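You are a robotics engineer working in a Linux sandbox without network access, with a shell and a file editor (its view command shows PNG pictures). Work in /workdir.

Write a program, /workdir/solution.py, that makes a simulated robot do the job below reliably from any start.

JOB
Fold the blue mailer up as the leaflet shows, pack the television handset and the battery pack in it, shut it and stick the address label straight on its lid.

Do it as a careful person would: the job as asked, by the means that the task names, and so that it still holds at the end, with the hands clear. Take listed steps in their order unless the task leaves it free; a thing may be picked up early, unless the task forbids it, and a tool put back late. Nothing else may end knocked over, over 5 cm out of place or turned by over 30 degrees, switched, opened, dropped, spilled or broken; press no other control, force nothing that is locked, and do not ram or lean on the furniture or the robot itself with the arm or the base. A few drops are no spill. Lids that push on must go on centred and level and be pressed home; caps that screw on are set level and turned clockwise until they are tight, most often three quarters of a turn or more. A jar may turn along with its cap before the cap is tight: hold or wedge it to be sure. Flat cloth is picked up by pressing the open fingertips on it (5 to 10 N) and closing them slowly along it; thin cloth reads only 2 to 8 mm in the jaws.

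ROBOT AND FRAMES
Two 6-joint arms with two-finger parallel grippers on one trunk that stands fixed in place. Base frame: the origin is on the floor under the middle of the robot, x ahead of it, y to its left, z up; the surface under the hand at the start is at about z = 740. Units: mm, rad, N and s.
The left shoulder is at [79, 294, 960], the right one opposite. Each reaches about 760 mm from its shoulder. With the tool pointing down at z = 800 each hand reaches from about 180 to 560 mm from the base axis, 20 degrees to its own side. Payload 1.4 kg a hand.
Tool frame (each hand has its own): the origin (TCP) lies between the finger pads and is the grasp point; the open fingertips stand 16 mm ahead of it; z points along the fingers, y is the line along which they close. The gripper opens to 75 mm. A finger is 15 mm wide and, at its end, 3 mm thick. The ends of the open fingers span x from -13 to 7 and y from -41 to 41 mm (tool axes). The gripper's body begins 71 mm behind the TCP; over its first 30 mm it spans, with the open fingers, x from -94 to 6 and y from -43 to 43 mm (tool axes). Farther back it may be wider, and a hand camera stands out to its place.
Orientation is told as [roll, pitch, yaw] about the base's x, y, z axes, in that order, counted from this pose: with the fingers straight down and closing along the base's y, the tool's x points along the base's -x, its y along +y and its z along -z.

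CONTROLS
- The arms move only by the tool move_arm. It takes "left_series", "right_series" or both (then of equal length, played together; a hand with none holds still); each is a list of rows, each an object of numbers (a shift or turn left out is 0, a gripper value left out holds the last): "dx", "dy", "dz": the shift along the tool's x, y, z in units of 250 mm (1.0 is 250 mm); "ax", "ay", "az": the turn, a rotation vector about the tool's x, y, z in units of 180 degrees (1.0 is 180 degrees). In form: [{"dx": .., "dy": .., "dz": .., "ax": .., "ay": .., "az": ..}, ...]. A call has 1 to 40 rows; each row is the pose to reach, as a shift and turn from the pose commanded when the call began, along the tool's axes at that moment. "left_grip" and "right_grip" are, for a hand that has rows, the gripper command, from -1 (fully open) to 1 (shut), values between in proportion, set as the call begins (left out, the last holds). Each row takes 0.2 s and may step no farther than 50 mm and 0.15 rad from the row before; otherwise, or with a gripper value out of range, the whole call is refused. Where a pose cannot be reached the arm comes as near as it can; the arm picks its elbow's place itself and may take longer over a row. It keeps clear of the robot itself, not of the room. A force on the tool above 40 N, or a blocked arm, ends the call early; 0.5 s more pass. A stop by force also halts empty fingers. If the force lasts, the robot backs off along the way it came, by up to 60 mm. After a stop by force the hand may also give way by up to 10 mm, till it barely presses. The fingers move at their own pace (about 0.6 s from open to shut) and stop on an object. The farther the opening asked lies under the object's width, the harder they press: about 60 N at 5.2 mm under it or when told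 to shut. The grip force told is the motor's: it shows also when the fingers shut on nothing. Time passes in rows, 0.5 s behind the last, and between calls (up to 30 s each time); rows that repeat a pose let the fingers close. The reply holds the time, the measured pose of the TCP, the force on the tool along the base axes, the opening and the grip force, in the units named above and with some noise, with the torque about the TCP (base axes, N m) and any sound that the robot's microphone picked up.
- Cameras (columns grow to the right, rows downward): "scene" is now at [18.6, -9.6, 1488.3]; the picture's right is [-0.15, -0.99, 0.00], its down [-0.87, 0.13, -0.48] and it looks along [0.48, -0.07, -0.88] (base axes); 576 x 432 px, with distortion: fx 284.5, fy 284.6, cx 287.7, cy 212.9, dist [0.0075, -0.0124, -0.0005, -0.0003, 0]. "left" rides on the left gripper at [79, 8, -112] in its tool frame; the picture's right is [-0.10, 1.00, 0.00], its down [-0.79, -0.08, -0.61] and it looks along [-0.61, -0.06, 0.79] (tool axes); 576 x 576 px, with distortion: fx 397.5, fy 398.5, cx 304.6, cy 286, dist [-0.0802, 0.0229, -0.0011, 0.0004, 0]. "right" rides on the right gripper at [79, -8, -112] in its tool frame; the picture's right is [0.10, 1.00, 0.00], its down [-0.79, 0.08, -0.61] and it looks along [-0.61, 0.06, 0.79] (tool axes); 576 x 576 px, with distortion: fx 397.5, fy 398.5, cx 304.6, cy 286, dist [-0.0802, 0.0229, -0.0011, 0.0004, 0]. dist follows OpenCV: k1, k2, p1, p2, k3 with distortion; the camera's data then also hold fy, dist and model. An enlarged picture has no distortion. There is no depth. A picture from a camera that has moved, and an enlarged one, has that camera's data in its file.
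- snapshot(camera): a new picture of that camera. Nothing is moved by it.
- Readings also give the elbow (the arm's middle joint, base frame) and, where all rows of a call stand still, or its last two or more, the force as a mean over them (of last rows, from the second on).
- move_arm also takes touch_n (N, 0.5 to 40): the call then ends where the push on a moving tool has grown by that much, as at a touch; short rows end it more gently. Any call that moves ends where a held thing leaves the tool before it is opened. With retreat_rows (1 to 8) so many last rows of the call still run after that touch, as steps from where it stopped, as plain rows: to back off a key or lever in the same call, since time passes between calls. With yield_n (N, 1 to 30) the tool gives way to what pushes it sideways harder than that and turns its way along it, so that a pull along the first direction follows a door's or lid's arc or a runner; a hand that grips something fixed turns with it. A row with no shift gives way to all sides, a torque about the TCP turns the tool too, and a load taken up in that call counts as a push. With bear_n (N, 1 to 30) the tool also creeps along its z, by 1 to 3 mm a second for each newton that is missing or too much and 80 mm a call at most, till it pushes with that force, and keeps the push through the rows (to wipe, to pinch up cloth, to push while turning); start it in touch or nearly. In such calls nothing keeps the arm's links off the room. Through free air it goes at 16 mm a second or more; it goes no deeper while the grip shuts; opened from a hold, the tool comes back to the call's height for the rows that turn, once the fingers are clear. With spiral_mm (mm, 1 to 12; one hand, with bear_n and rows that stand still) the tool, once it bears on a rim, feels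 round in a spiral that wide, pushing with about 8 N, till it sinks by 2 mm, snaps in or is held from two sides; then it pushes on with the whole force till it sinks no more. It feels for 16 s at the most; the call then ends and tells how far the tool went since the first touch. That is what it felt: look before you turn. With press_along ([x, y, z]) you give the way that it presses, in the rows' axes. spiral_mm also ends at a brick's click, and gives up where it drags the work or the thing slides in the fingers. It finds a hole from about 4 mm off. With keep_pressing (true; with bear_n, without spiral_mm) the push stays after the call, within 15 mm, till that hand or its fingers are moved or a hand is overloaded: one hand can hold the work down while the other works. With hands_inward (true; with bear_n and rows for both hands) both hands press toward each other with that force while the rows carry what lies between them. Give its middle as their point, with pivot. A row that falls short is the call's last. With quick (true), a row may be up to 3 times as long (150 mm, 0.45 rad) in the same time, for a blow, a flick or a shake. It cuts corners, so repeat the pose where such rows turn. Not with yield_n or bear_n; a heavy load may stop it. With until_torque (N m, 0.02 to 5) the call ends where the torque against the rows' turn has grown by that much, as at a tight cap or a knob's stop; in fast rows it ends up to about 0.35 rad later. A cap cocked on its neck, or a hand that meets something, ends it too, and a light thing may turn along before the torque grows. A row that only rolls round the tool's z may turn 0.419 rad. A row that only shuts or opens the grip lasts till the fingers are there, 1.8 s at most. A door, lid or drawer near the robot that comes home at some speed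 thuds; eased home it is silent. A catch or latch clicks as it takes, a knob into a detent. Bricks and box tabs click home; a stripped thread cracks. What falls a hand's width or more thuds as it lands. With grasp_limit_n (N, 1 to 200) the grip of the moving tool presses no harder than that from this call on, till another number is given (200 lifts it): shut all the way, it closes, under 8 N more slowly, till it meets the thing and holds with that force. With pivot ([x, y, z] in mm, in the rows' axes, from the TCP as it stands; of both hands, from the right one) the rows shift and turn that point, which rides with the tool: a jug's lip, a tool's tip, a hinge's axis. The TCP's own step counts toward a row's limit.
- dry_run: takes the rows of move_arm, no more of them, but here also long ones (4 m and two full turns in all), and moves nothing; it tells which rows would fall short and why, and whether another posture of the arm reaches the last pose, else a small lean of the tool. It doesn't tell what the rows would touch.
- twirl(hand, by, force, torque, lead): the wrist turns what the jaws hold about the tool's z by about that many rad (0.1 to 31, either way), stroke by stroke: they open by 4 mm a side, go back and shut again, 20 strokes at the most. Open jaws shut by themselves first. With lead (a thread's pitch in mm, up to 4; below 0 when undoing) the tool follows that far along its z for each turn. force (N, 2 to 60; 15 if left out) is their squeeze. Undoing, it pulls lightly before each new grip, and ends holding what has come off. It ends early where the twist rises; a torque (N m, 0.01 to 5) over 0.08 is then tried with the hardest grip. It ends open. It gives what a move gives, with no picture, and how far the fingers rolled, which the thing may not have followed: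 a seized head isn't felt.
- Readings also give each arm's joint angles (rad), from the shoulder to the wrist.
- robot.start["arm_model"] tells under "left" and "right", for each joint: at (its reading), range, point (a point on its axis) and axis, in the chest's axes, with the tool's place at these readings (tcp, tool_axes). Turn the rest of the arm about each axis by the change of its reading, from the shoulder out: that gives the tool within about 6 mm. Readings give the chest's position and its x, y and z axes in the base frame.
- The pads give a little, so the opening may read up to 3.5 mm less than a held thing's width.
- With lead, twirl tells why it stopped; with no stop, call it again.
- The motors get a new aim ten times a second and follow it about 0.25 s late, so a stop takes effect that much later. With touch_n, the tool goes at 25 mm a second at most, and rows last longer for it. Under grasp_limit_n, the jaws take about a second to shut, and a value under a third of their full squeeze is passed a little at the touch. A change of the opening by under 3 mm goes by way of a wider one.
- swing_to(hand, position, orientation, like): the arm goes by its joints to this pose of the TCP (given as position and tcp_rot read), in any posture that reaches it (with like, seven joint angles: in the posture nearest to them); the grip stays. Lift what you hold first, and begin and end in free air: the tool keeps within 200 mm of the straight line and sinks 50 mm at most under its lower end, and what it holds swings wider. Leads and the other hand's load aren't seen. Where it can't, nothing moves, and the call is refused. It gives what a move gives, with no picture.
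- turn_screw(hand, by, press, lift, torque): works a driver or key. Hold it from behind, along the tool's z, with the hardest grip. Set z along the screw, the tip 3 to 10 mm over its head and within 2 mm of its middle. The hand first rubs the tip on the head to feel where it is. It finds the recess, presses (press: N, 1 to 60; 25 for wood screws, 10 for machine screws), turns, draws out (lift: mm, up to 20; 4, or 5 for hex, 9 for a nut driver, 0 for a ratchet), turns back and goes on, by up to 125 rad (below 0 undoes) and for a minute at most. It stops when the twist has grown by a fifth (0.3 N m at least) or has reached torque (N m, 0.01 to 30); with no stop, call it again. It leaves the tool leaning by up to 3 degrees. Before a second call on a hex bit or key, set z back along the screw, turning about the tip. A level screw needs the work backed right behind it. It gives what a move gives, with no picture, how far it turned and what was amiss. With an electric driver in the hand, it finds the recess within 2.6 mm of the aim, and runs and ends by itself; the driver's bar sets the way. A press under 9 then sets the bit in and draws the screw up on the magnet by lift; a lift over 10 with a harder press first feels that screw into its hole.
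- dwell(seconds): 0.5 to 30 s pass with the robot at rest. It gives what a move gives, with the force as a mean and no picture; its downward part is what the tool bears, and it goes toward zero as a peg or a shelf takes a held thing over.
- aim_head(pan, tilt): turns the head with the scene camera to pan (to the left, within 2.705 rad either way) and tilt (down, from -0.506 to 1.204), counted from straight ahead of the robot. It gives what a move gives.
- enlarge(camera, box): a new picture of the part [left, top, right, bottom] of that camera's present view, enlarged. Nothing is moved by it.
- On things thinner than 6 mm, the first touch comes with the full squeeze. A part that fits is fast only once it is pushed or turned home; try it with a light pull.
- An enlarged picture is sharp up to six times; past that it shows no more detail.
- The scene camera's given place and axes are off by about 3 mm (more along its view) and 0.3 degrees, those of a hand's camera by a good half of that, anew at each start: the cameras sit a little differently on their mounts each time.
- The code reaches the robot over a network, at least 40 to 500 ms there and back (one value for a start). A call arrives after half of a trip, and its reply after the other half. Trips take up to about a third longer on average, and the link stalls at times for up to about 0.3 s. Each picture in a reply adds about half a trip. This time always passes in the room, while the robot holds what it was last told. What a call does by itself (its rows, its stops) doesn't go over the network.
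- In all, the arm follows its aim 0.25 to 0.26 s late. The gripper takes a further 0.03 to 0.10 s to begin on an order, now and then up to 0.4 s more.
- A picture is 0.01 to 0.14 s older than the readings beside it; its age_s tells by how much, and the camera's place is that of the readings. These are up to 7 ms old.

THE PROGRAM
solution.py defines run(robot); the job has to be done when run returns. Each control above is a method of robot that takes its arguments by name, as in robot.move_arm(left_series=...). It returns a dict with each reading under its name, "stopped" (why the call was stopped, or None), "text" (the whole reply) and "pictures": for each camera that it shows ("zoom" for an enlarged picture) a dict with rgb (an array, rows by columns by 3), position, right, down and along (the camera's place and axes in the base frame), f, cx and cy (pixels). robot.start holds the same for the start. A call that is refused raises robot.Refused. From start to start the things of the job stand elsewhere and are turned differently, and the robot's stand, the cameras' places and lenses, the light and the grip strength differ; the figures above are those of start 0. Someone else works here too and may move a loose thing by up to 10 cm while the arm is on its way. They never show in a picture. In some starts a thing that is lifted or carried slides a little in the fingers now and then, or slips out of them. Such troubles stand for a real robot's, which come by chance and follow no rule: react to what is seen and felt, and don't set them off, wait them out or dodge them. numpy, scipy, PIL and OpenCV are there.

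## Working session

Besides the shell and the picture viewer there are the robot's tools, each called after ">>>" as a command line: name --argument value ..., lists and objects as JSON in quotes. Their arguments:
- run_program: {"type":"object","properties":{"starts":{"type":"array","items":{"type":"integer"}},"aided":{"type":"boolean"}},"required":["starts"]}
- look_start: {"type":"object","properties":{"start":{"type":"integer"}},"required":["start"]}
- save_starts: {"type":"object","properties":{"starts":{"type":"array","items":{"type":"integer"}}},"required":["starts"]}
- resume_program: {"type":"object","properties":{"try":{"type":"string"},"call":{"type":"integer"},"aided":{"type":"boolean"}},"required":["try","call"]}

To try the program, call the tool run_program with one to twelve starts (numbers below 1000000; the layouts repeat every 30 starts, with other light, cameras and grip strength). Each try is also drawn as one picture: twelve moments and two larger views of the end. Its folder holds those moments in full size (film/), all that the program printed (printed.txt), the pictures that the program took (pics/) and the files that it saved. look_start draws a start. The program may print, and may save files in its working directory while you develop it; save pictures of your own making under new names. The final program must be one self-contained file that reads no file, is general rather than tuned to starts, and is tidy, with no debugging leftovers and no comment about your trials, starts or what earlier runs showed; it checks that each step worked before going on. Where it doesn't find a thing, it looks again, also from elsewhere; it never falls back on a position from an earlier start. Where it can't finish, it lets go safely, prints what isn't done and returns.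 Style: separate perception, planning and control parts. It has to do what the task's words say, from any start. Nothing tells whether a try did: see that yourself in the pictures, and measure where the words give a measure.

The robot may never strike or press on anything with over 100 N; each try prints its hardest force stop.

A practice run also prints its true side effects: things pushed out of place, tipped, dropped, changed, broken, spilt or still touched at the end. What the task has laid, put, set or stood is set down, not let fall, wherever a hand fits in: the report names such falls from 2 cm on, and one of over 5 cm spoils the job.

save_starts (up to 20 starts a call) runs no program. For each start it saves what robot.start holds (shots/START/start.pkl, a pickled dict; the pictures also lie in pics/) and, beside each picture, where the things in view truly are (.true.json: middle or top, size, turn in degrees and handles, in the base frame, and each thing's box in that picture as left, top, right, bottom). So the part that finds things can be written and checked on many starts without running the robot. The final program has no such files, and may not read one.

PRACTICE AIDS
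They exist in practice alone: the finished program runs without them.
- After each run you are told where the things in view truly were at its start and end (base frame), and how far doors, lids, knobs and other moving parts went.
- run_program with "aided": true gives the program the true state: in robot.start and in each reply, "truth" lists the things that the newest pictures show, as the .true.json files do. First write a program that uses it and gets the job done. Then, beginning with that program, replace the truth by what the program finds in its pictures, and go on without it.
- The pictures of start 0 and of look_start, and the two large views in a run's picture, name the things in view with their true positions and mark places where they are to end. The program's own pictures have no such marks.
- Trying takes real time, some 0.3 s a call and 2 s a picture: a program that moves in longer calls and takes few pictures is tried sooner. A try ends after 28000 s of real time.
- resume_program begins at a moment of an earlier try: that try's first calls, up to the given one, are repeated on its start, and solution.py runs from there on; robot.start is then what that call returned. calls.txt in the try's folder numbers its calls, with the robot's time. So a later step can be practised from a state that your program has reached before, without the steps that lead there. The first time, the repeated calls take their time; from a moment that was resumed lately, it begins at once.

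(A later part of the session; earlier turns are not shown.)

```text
truly, at the start (base frame, mm): blue mailer middle [293.0, -43.0, 741.0], turned -99.0 degrees; television handset middle [328.0, 278.0, 749.0], turned 74.0 degrees; blue mailer inside top [297.0, -44.0, 743.0], turned -99.0 degrees; battery pack middle [427.0, 212.0, 748.0], turned -49.0 degrees; address label middle [296.0, -366.0, 815.0], turned -75.0 degrees; blue mailer left wall top middle [320.0, 117.0, 741.0], turned to 0.0 degrees (shut 90.0, open 0.0); blue mailer right back ear middle [356.0, -174.0, 741.0], turned to 0.0 degrees (shut 90.0, open 0.0); blue mailer left outer wall middle [314.0, 84.0, 741.0], turned to -0.0 degrees (shut 90.0, open 0.0); blue mailer left inner wall middle [325.0, 150.0, 741.0], turned to 0.0 degrees (shut 90.0, open 0.0); blue mailer right outer wall middle [272.0, -171.0, 741.0], turned to -0.0 degrees (shut 90.0, open 0.0); blue mailer right lid wing middle [441.0, -179.0, 741.0], turned to 0.0 degrees (shut 90.0, open 0.0); blue mailer left front ear middle [231.0, 87.0, 741.0], turned to -0.0 degrees (shut 90.0, open 0.0); blue mailer left back ear middle [395.0, 60.0, 741.0], turned to 0.0 degrees (shut 90.0, open 0.0); blue mailer right wall top middle [267.0, -204.0, 741.0], turned to 0.0 degrees (shut 90.0, open 0.0); blue mailer right inner wall middle [261.0, -237.0, 741.0], turned to 0.0 degrees (shut 90.0, open 0.0); blue mailer back wall middle [377.0, -57.0, 741.0], turned to -0.0 degrees (shut 90.0, open 0.0)
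truly, at the end (base frame, mm): blue mailer middle [303.0, 65.0, 742.0], turned -91.0 degrees; television handset middle [339.0, 374.0, 749.0], turned -1.0 degrees; blue mailer inside top [307.0, 65.0, 743.0], turned -91.0 degrees; battery pack middle [478.0, 375.0, 748.0], turned 0.0 degrees; address label middle [413.0, -32.0, 854.0], turned -75.0 degrees; blue mailer right back ear middle [383.0, -56.0, 742.0], turned to 0.1 degrees (shut 90.0, open 0.0); blue mailer right lid wing middle [468.0, -49.0, 742.0], turned to 0.1 degrees (shut 90.0, open 0.0); blue mailer right outer wall middle [300.0, -64.0, 741.0], turned to -0.0 degrees (shut 90.0, open 0.0); blue mailer right wall top middle [299.0, -98.0, 742.0], turned to 0.5 degrees (shut 90.0, open 0.0); blue mailer back wall middle [388.0, 63.0, 742.0], turned to 0.0 degrees (shut 90.0, open 0.0); blue mailer right inner wall middle [298.0, -131.0, 742.0], turned to -0.0 degrees (shut 90.0, open 0.0); blue mailer lid middle [471.0, 61.0, 742.0], turned to -0.0 degrees (shut 90.0, open 0.0); blue mailer right front ear middle [217.0, -52.0, 742.0], turned to 0.0 degrees (shut 90.0, open 0.0); blue mailer tuck flap middle [550.0, 58.0, 742.0], turned to 0.0 degrees (shut 90.0, open 0.0); blue mailer front wall middle [219.0, 67.0, 742.0], turned to 0.2 degrees (shut 90.0, open 0.0); blue mailer left inner wall middle [309.0, 261.0, 742.0], turned to -0.0 degrees (shut 90.0, open 0.0)
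truly, parts that move: blue mailer left wall top turns from 90 (shut) to 0 (open) degrees: 0 at the start, 0 to 0.5 on the way, 0.5 at the end; blue mailer right back ear turns from 90 (shut) to 0 (open) degrees: 0 at the start, 0 to 0.1 on the way, 0.1 at the end; blue mailer left outer wall turns from 90 (shut) to 0 (open) degrees: -0 at the start, -0.1 to -0 on the way, -0 at the end; blue mailer left inner wall turns from 90 (shut) to 0 (open) degrees: 0 at the start, 0 to 0 on the way, -0 at the end; blue mailer right outer wall turns from 90 (shut) to 0 (open) degrees: -0 at the start, -0 to -0 on the way, -0 at the end; blue mailer right lid wing turns from 90 (shut) to 0 (open) degrees: 0 at the start, 0 to 0.1 on the way, 0.1 at the end; blue mailer left front ear turns from 90 (shut) to 0 (open) degrees: -0 at the start, -0 to -0 on the way, 0 at the end; blue mailer left back ear turns from 90 (shut) to 0 (open) degrees: 0 at the start, 0 to 0.1 on the way, 0.1 at the end

start 38: the program ran to its end; ended at 122 s after 84 calls; force stops 1, the hardest at 47 N; side effects: none; picture: runs/087_start38/film.png
truly, at the start (base frame, mm): blue mailer middle [360.0, 8.0, 741.0], turned -119.0 degrees; television handset middle [320.0, 468.0, 749.0], turned 167.0 degrees; blue mailer inside top [363.0, 6.0, 743.0], turned -119.0 degrees; battery pack middle [576.0, 234.0, 748.0], turned -147.0 degrees; address label middle [361.0, -296.0, 815.0], turned -107.0 degrees; blue mailer right front ear middle [229.0, -56.0, 741.0], turned to -0.0 degrees (shut 90.0, open 0.0); blue mailer right outer wall middle [297.0, -105.0, 741.0], turned to -0.0 degrees (shut 90.0, open 0.0); blue mailer right wall top middle [281.0, -135.0, 741.0],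 turned to 0.0 degrees (shut 90.0, open 0.0); blue mailer front wall middle [286.0, 49.0, 741.0], turned to 0.0 degrees (shut 90.0, open 0.0); blue mailer right inner wall middle [265.0, -164.0, 741.0], turned to 0.0 degrees (shut 90.0, open 0.0); blue mailer right back ear middle [375.0, -136.0, 741.0], turned to 0.0 degrees (shut 90.0, open 0.0); blue mailer back wall middle [434.0, -33.0, 741.0], turned to -0.0 degrees (shut 90.0, open 0.0); blue mailer left front ear middle [344.0, 152.0, 741.0], turned to -0.0 degrees (shut 90.0, open 0.0); blue mailer left wall top middle [439.0, 150.0, 741.0], turned to 0.0 degrees (shut 90.0, open 0.0); blue mailer left inner wall middle [455.0, 179.0, 741.0], turned to 0.0 degrees (shut 90.0, open 0.0); blue mailer left outer wall middle [422.0, 121.0, 741.0], turned to -0.0 degrees (shut 90.0, open 0.0)
truly, at the end (base frame, mm): blue mailer middle [306.0, 73.0, 742.0], turned -91.0 degrees; television handset middle [320.0, 468.0, 749.0], turned 167.0 degrees; blue mailer inside top [310.0, 73.0, 743.0], turned -91.0 degrees; battery pack middle [456.0, 390.0, 748.0], turned -180.0 degrees; address label middle [450.0, -138.0, 740.0], turned 127.0 degrees; blue mailer right back ear middle [386.0, -47.0, 742.0], turned to 0.1 degrees (shut 90.0, open 0.0); blue mailer back wall middle [391.0, 71.0, 741.0], turned to -0.0 degrees (shut 90.0, open 0.0); blue mailer right outer wall middle [303.0, -56.0, 741.0], turned to -0.0 degrees (shut 90.0, open 0.0); blue mailer right lid wing middle [471.0, -40.0, 742.0], turned to 0.0 degrees (shut 90.0, open 0.0); blue mailer right wall top middle [302.0, -90.0, 742.0], turned to 0.7 degrees (shut 90.0, open 0.0); blue mailer lid middle [474.0, 69.0, 742.0], turned to 0.0 degrees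 (shut 90.0, open 0.0); blue mailer right inner wall middle [301.0, -123.0, 742.0], turned to -0.0 degrees (shut 90.0, open 0.0); blue mailer right front ear middle [220.0, -43.0, 742.0], turned to 0.0 degrees (shut 90.0, open 0.0); blue mailer front wall middle [222.0, 75.0, 742.0], turned to 0.1 degrees (shut 90.0, open 0.0); blue mailer left back ear middle [392.0, 190.0, 742.0], turned to 0.1 degrees (shut 90.0, open 0.0); blue mailer tuck flap middle [553.0, 67.0, 742.0], turned to 0.0 degrees (shut 90.0, open 0.0)
truly, parts that move: blue mailer right front ear turns from 90 (shut) to 0 (open) degrees: -0 at the start, -0 to -0 on the way, 0 at the end; blue mailer right outer wall turns from 90 (shut) to 0 (open) degrees: -0 at the start, -0.1 to -0 on the way, -0 at the end; blue mailer right wall top turns from 90 (shut) to 0 (open) degrees: 0 at the start, 0 to 0.7 on the way, 0.7 at the end; blue mailer front wall turns from 90 (shut) to 0 (open) degrees: 0 at the start, 0 to 0.1 on the way, 0.1 at the end; blue mailer right inner wall turns from 90 (shut) to 0 (open) degrees: 0 at the start, 0 to 0 on the way, -0 at the end; blue mailer right back ear turns from 90 (shut) to 0 (open) degrees: 0 at the start, 0 to 0.1 on the way, 0.1 at the end; blue mailer back wall turns from 90 (shut) to 0 (open) degrees: -0 at the start, -0 to -0 on the way, -0 at the end; blue mailer left front ear turns from 90 (shut) to 0 (open) degrees: -0 at the start, -0 to 0.1 on the way, 0.1 at the end

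start 46: the program ran to its end; ended at 172 s after 103 calls; force stops 0; side effects: order label is still touched; picture: runs/087_start46/film.png
truly, at the start (base frame, mm): blue mailer middle [440.0, -68.0, 741.0], turned -9.0 degrees; television handset middle [487.0, 359.0, 749.0], turned -2.0 degrees; blue mailer inside top [441.0, -64.0, 743.0], turned -9.0 degrees; battery pack middle [279.0, 207.0, 748.0], turned -132.0 degrees; address label middle [357.0, -322.0, 815.0], turned -121.0 degrees; blue mailer left front ear middle [310.0, -131.0, 741.0], turned to -0.0 degrees (shut 90.0, open 0.0); blue mailer left outer wall middle [313.0, -47.0, 741.0], turned to -0.0 degrees (shut 90.0, open 0.0); blue mailer left wall top middle [279.0, -42.0, 741.0], turned to 0.0 degrees (shut 90.0, open 0.0); blue mailer left inner wall middle [246.0, -37.0, 741.0], turned to 0.0 degrees (shut 90.0, open 0.0); blue mailer front wall middle [427.0, -151.0, 741.0], turned to 0.0 degrees (shut 90.0, open 0.0); blue mailer left lid wing middle [358.0, 115.0, 741.0], turned to 0.0 degrees (shut 90.0, open 0.0); blue mailer left back ear middle [336.0, 33.0, 741.0], turned to 0.0 degrees (shut 90.0, open 0.0); blue mailer lid middle [466.0, 98.0, 741.0], turned to -0.0 degrees (shut 90.0, open 0.0); blue mailer back wall middle [453.0, 16.0, 741.0], turned to -0.0 degrees (shut 90.0, open 0.0); label feeder middle [392.0, -342.0, 777.0], turned -121.0 degrees; blue mailer tuck flap middle [479.0, 176.0, 741.0], turned to -0.0 degrees (shut 90.0, open 0.0)
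truly, at the end (base frame, mm): blue mailer middle [306.0, 68.0, 742.0], turned -87.0 degrees; television handset middle [487.0, 359.0, 749.0], turned -2.0 degrees; blue mailer inside top [310.0, 68.0, 743.0], turned -87.0 degrees; battery pack middle [341.0, 372.0, 748.0], turned 180.0 degrees; address label middle [405.0, -21.0, 849.0], turned -93.0 degrees; blue mailer right back ear middle [395.0, -46.0, 742.0], turned to 0.8 degrees (shut 90.0, open 0.0); blue mailer right outer wall middle [312.0, -61.0, 742.0], turned to -0.0 degrees (shut 90.0, open 0.0); blue mailer back wall middle [390.0, 72.0, 741.0], turned to 0.0 degrees (shut 90.0, open 0.0); blue mailer right wall top middle [314.0, -95.0, 742.0], turned to 0.5 degrees (shut 90.0, open 0.0); blue mailer right lid wing middle [479.0, -33.0, 742.0], turned to 0.3 degrees (shut 90.0, open 0.0); blue mailer right inner wall middle [316.0, -128.0, 742.0], turned to 0.0 degrees (shut 90.0, open 0.0); blue mailer lid middle [473.0, 76.0, 742.0], turned to 0.0 degrees (shut 90.0, open 0.0); blue mailer right front ear middle [229.0, -55.0, 742.0], turned to 0.2 degrees (shut 90.0, open 0.0); blue mailer front wall middle [222.0, 64.0, 742.0], turned to 0.1 degrees (shut 90.0, open 0.0); blue mailer left back ear middle [383.0, 191.0, 742.0], turned to 0.5 degrees (shut 90.0, open 0.0); blue mailer tuck flap middle [552.0, 80.0, 742.0], turned to 0.0 degrees (shut 90.0, open 0.0)
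truly, parts that move: blue mailer left front ear turns from 90 (shut) to 0 (open) degrees: -0 at the start, -0 to 0.1 on the way, 0.1 at the end; blue mailer left outer wall turns from 90 (shut) to 0 (open) degrees: -0 at the start, -0 to 0.1 on the way, -0 at the end; blue mailer left wall top turns from 90 (shut) to 0 (open) degrees: 0 at the start, -0.1 to 0.4 on the way, 0.4 at the end; blue mailer left inner wall turns from 90 (shut) to 0 (open) degrees: 0 at the start, 0 to 0 on the way, 0 at the end; blue mailer front wall turns from 90 (shut) to 0 (open) degrees: 0 at the start, 0 to 0.1 on the way, 0.1 at the end; blue mailer left lid wing turns from 90 (shut) to 0 (open) degrees: 0 at the start, 0 to 0.4 on the way, 0.4 at the end; blue mailer left back ear turns from 90 (shut) to 0 (open) degrees: 0 at the start, 0 to 0.5 on the way, 0.5 at the end; blue mailer lid turns from 90 (shut) to 0 (open) degrees: -0 at the start, -0 to 0.1 on the way, 0 at the end

start 41: the program ran to its end; ended at 155 s after 102 calls; force stops 0; side effects: order label is still touched; picture: runs/087_start41/film.png
truly, at the start (base frame, mm): blue mailer middle [263.0, -158.0, 741.0], turned -75.0 degrees; television handset middle [308.0, 177.0, 749.0], turned -165.0 degrees; blue mailer inside top [267.0, -157.0, 743.0], turned -75.0 degrees; battery pack middle [457.0, 99.0, 748.0], turned -8.0 degrees; address label middle [382.0, -522.0, 815.0], turned -57.0 degrees; blue mailer left back ear middle [311.0, -21.0, 741.0], turned to 0.0 degrees (shut 90.0, open 0.0); blue mailer left outer wall middle [229.0, -33.0, 741.0], turned to -0.0 degrees (shut 90.0, open 0.0); blue mailer right back ear middle [374.0, -250.0, 741.0], turned to 0.0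 degrees (shut 90.0, open 0.0); blue mailer left wall top middle [220.0, -1.0, 741.0], turned to 0.0 degrees (shut 90.0, open 0.0); blue mailer right wall top middle [306.0, -315.0, 741.0], turned to 0.0 degrees (shut 90.0, open 0.0); blue mailer left inner wall middle [211.0, 32.0, 741.0], turned to 0.0 degrees (shut 90.0, open 0.0); blue mailer right inner wall middle [315.0, -347.0, 741.0], turned to 0.0 degrees (shut 90.0, open 0.0); blue mailer right outer wall middle [297.0, -282.0, 741.0], turned to -0.0 degrees (shut 90.0, open 0.0); blue mailer right lid wing middle [453.0, -219.0, 741.0], turned to 0.0 degrees (shut 90.0, open 0.0); blue mailer left lid wing middle [396.0, -8.0, 741.0], turned to 0.0 degrees (shut 90.0, open 0.0); blue mailer left front ear middle [151.0, -65.0, 741.0], turned to -0.0 degrees (shut 90.0, open 0.0)
truly, at the end (base frame, mm): blue mailer middle [309.0, 66.0, 742.0], turned -90.0 degrees; television handset middle [339.0, 386.0, 749.0], turned -179.0 degrees; blue mailer inside top [313.0, 66.0, 743.0], turned -90.0 degrees; battery pack middle [471.0, 382.0, 748.0], turned 0.0 degrees; address label middle [429.0, -31.0, 850.0], turned -57.0 degrees; blue mailer right back ear middle [393.0, -52.0, 742.0], turned to 0.1 degrees (shut 90.0, open 0.0); blue mailer right lid wing middle [478.0, -42.0, 742.0], turned to 0.1 degrees (shut 90.0, open 0.0); blue mailer right outer wall middle [310.0, -63.0, 741.0], turned to -0.0 degrees (shut 90.0, open 0.0); blue mailer right wall top middle [311.0, -97.0, 742.0], turned to 0.4 degrees (shut 90.0, open 0.0); blue mailer back wall middle [394.0, 67.0, 742.0], turned to 0.0 degrees (shut 90.0, open 0.0); blue mailer right inner wall middle [311.0, -130.0, 742.0], turned to 0.0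 degrees (shut 90.0, open 0.0); blue mailer lid middle [477.0, 67.0, 742.0], turned to -0.0 degrees (shut 90.0, open 0.0); blue mailer right front ear middle [227.0, -53.0, 742.0], turned to 0.1 degrees (shut 90.0, open 0.0); blue mailer tuck flap middle [556.0, 68.0, 742.0], turned to 0.0 degrees (shut 90.0, open 0.0); blue mailer front wall middle [225.0, 65.0, 742.0], turned to 0.2 degrees (shut 90.0, open 0.0); blue mailer left inner wall middle [308.0, 262.0, 742.0], turned to 0.7 degrees (shut 90.0, open 0.0)
truly, parts that move: blue mailer left back ear turns from 90 (shut) to 0 (open) degrees: 0 at the start, 0 to 0.2 on the way, 0.2 at the end; blue mailer left outer wall turns from 90 (shut) to 0 (open) degrees: -0 at the start, -0.1 to -0 on the way, -0 at the end; blue mailer right back ear turns from 90 (shut) to 0 (open) degrees: 0 at the start, 0 to 0.1 on the way, 0.1 at the end; blue mailer left wall top turns from 90 (shut) to 0 (open) degrees: 0 at the start, -0.6 to 0.7 on the way, 0.7 at the end; blue mailer right wall top turns from 90 (shut) to 0 (open) degrees: 0 at the start, 0 to 0.4 on the way, 0.4 at the end; blue mailer left inner wall turns from 90 (shut) to 0 (open) degrees: 0 at the start, 0 to 0.7 on the way, 0.7 at the end; blue mailer right inner wall turns from 90 (shut) to 0 (open) degrees: 0 at the start, 0 to 0 on the way, 0 at the end; blue mailer right outer wall turns from 90 (shut) to 0 (open) degrees: -0 at the start, -0 to 0.1 on the way, -0 at the end
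```

```bash
cd /workdir; for d in runs/087_start*; do echo "== $d"; sed -n '/VARIANT/,$p' $d/log.txt | grep -E 'VARIANT|rise|SHOT|STOP|HELD|stopped' | cut -c1-130; done
```

```text
== runs/087_start104
VARIANT old LabelGrasp(camera=1, pitch=58, skew=0)
rise [-0. -0.  0.]
  SHOT astride [ -0.3 -31.7  72. ] label [327.0, -414.0, 815.0] -104.0 0 [814.0, 816.0]
  SHOT lifting [  0.6 -27.5  83.1] label [327.0, -414.0, 819.0] -104.0 0 [815.0, 824.0]
      > stopped in row 2 (right hand): the force on the tool passed its limit at 40 N (the readings are from after the stop); the 
STOP stopped in row 2 (right hand): the force on the tool passed its limit at 40 N (the readings are from after the stop); the com
  SHOT shut [  2.  -19.3  93.1] label [339.0, -419.0, 827.0] -104.0 0 [815.0, 839.0]
  SHOT up [  0.4 -48.2 154.9] label [294.0, -405.0, 864.0] -104.0 62 [826.0, 901.0]
  SHOT over [-406.9  -36.4  132. ] label [413.0, -13.0, 845.0] -93.0 47 [814.0, 876.0]
HELD [ -3.5  23.2 -27. ] -1.0 47
== runs/087_start134
VARIANT new LabelGrasp(camera=1, pitch=42, skew=50)
rise [-2.4  1.4  3. ]
  SHOT astride [ -2.5 -25.6  78.2] label [327.0, -414.0, 815.0] -104.0 0 [814.0, 816.0]
  SHOT lifting [ -0.9 -23.6  87.7] label [327.0, -414.0, 822.0] -104.0 9 [815.0, 828.0]
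  SHOT shut [ -1.7 -22.2  88.7] label [330.0, -415.0, 827.0] -104.0 10 [815.0, 839.0]
  SHOT up [ -2.1 -46.2 163.2] label [297.0, -408.0, 884.0] -104.0 46 [854.0, 914.0]
== runs/087_start14
VARIANT new LabelGrasp(camera=1, pitch=42, skew=42)
rise [-4.1  1.9  4.8]
  SHOT astride [ -2.5 -28.1  80.8] label [327.0, -414.0, 815.0] -104.0 0 [814.0, 816.0]
  SHOT lifting [ -2.5 -26.7  89. ] label [328.0, -414.0, 821.0] -104.0 0 [815.0, 827.0]
  SHOT shut [ -3.1 -26.7  87.9] label [331.0, -415.0, 825.0] -104.0 1 [815.0, 835.0]
  SHOT up [ -3.2 -50.8 164.7] label [297.0, -408.0, 882.0] -104.0 47 [851.0, 912.0]
== runs/087_start164
VARIANT new LabelGrasp(camera=1, pitch=58, skew=0)
rise [-1.3 -0.4  2. ]
  SHOT astride [  1.6 -23.6  75. ] label [327.0, -414.0, 815.0] -104.0 0 [814.0, 816.0]
  SHOT lifting [  1.6 -22.2  85.7] label [329.0, -414.0, 824.0] -104.0 1 [815.0, 833.0]
  SHOT shut [  1.3 -22.1  86. ] label [333.0, -416.0, 828.0] -104.0 0 [815.0, 840.0]
  SHOT up [  1.5 -41.  163. ] label [299.0, -406.0, 880.0] -104.0 60 [843.0, 917.0]
  SHOT over [-407.8  -37.2  128. ] label [411.0, -12.0, 847.0] -93.0 47 [816.0, 878.0]
HELD [ -2.3  18.8 -21. ] -1.0 47
== runs/087_start3
VARIANT old LabelGrasp(camera=-1, pitch=58, skew=18)
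rise [ 2.  0. -3.]
  SHOT astride [ -1.4 -29.2  74. ] label [296.0, -366.0, 815.0] -75.0 0 [814.0, 816.0]
  SHOT lifting [ -0.9 -27.5  84.2] label [296.0, -366.0, 820.0] -75.0 0 [815.0, 825.0]
  SHOT shut [  1.7 -20.8  91.5] label [306.0, -365.0, 827.0] -75.0 0 [815.0, 839.0]
  SHOT up [  1.  -43.8 161.7] label [270.0, -375.0, 873.0] -75.0 59 [836.0, 909.0]
  SHOT over [-285.3  180.5  132.9] label [416.0, -39.0, 845.0] -75.0 48 [814.0, 877.0]
HELD [  4.   23.7 -27.9] 0.0 48
== runs/087_start33
VARIANT new LabelGrasp(camera=-1, pitch=58, skew=18)
rise [ 2.7  0.  -4.2]
  SHOT astride [  2.5 -20.4  72.6] label [296.0, -366.0, 815.0] -75.0 0 [814.0, 816.0]
  SHOT lifting [  3.5 -21.4  82.6] label [297.0, -366.0, 822.0] -75.0 0 [815.0, 829.0]
  SHOT shut [  3.7 -18.6  86.8] label [304.0, -364.0, 827.0] -75.0 0 [815.0, 839.0]
  SHOT up [  2.  -41.1 158.6] label [268.0, -373.0, 874.0] -75.0 59 [838.0, 911.0]
  SHOT over [-286.5  187.3  137.1] label [416.0, -33.0, 854.0] -75.0 47 [823.0, 885.0]
HELD [ -1.2  23.2 -23.1] 0.0 47
== runs/087_start38
VARIANT new LabelGrasp(camera=1, pitch=42, skew=0)
rise [-5.  -0.7  5. ]
  SHOT astride [ -0.5 -29.2  80. ] label [361.0, -296.0, 815.0] -107.0 0 [814.0, 816.0]
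  SHOT lifting [ -0.5 -31.2  82.5] label [361.0, -296.0, 816.0] -107.0 0 [815.0, 817.0]
      > stopped in row 1 (right hand): the force on the tool passed its limit at 47 N (the readings are from after the stop); the 
STOP stopped in row 1 (right hand): the force on the tool passed its limit at 47 N (the readings are from after the stop); the com
  SHOT shut [ -1.9 -30.   86.4] label [443.0, -150.0, 773.0] 103.0 157 [754.0, 792.0]
  SHOT up [  1.2 -50.8 160.1] label [450.0, -138.0, 740.0] 127.0 180 [740.0, 741.0]
  SHOT over [-293.   -70.4  130.4] label [450.0, -138.0, 740.0] 127.0 180 [740.0, 741.0]
HELD [ 145.5   66.5 -130.4] 39.0 180
== runs/087_start41
VARIANT new LabelGrasp(camera=-1, pitch=42, skew=0)
rise [ 3.3  0.2 -3.2]
  SHOT astride [ -0.9 -21.6  69.3] label [382.0, -522.0, 815.0] -57.0 0 [814.0, 816.0]
  SHOT lifting [ -2.7 -22.3  76.4] label [382.0, -522.0, 817.0] -57.0 0 [815.0, 818.0]
  SHOT shut [ -1.8 -17.   85.6] label [390.0, -517.0, 826.0] -56.0 4 [815.0, 836.0]
  SHOT up [  4.3 -41.9 155.9] label [366.0, -539.0, 876.0] -56.0 45 [846.0, 906.0]
  SHOT over [-389.   293.9  131.1] label [429.0, -31.0, 850.0] -57.0 48 [816.0, 884.0]
HELD [  5.7  25.3 -21.1] 1.0 48
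== runs/087_start44
VARIANT old LabelGrasp(camera=1, pitch=58, skew=0)
rise [ 0.2  0.1 -0.2]
  SHOT astride [ -0.2 -30.   73.5] label [327.0, -414.0, 815.0] -104.0 0 [814.0, 816.0]
  SHOT lifting [ -0.8 -28.1  82.8] label [327.0, -414.0, 820.0] -104.0 0 [815.0, 825.0]
      > stopped in row 3 (right hand): the force on the tool passed its limit at 40 N (the readings are from after the stop); the 
STOP stopped in row 3 (right hand): the force on the tool passed its limit at 40 N (the readings are from after the stop); the com
  SHOT shut [  1.  -19.9  92. ] label [339.0, -418.0, 827.0] -104.0 0 [815.0, 839.0]
  SHOT up [ -0.8 -46.1 158.7] label [298.0, -406.0, 870.0] -104.0 61 [832.0, 907.0]
  SHOT over [-406.7  -37.8  131.1] label [413.0, -13.0, 844.0] -93.0 47 [813.0, 875.0]
HELD [ -2.2  23.2 -27.1] -1.0 47
== runs/087_start46
VARIANT new LabelGrasp(camera=1, pitch=42, skew=0)
rise [-0.3  0.   0.2]
  SHOT astride [ -1.4 -24.5  73.9] label [357.0, -322.0, 815.0] -121.0 0 [814.0, 816.0]
  SHOT lifting [ -2.8 -26.7  78.2] label [357.0, -322.0, 816.0] -121.0 0 [815.0, 816.0]
  SHOT shut [ -0.5 -21.2  88.9] label [363.0, -329.0, 825.0] -121.0 1 [815.0, 835.0]
  SHOT up [ -2.6 -45.7 158.9] label [334.0, -311.0, 875.0] -121.0 47 [845.0, 906.0]
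  SHOT over [-276.1 -134.9  135.4] label [405.0, -21.0, 849.0] -93.0 47 [818.0, 880.0]
HELD [  4.3  23.  -26.4] -1.0 47
== runs/087_start63
VARIANT new LabelGrasp(camera=-1, pitch=58, skew=18)
rise [ 2.4  0.  -3.8]
  SHOT astride [  2.  -21.9  72.6] label [296.0, -366.0, 815.0] -75.0 0 [814.0, 816.0]
  SHOT lifting [  3.4 -18.4  83.8] label [298.0, -365.0, 824.0] -75.0 0 [815.0, 832.0]
  SHOT shut [  3.5 -19.2  84.5] label [302.0, -364.0, 827.0] -74.0 0 [815.0, 839.0]
  SHOT up [  1.8 -42.3 157.6] label [265.0, -372.0, 876.0] -74.0 59 [839.0, 912.0]
  SHOT over [-286.7  185.3  134.8] label [413.0, -32.0, 854.0] -75.0 47 [823.0, 885.0]
HELD [ -0.9  19.1 -20.8] 0.0 47
== runs/087_start74
VARIANT new LabelGrasp(camera=1, pitch=50, skew=34)
rise [-2.9  0.9  4. ]
  SHOT astride [ -1.5 -26.   80.8] label [327.0, -414.0, 815.0] -104.0 0 [814.0, 816.0]
  SHOT lifting [ -1.4 -23.   91.2] label [329.0, -414.0, 824.0] -104.0 0 [815.0, 832.0]
  SHOT shut [ -0.7 -26.1  88.8] label [331.0, -415.0, 826.0] -104.0 0 [815.0, 838.0]
  SHOT up [ -2.8 -47.8 165.8] label [298.0, -406.0, 881.0] -104.0 54 [847.0, 915.0]
  SHOT over [-421.4  -31.9  126.7] label [418.0, -1.0, 843.0] -94.0 45 [811.0, 874.0]
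HELD [  0.1  20.5 -23.7] -2.0 45
```

```bash
cd /workdir; python3 - <<'EOF'
import cv2,numpy as np
R=[]
for s in (38,44,164,46):
    im=cv2.imread(f'runs/087_start{s}/strip.png')
    R.append(np.hstack([im[90:400,576*i+150:576*i+460] for i in (1,2,3,4)]))
cv2.imwrite('pics/s.png',np.vstack(R))
EOF
```

```text
(no output)
```

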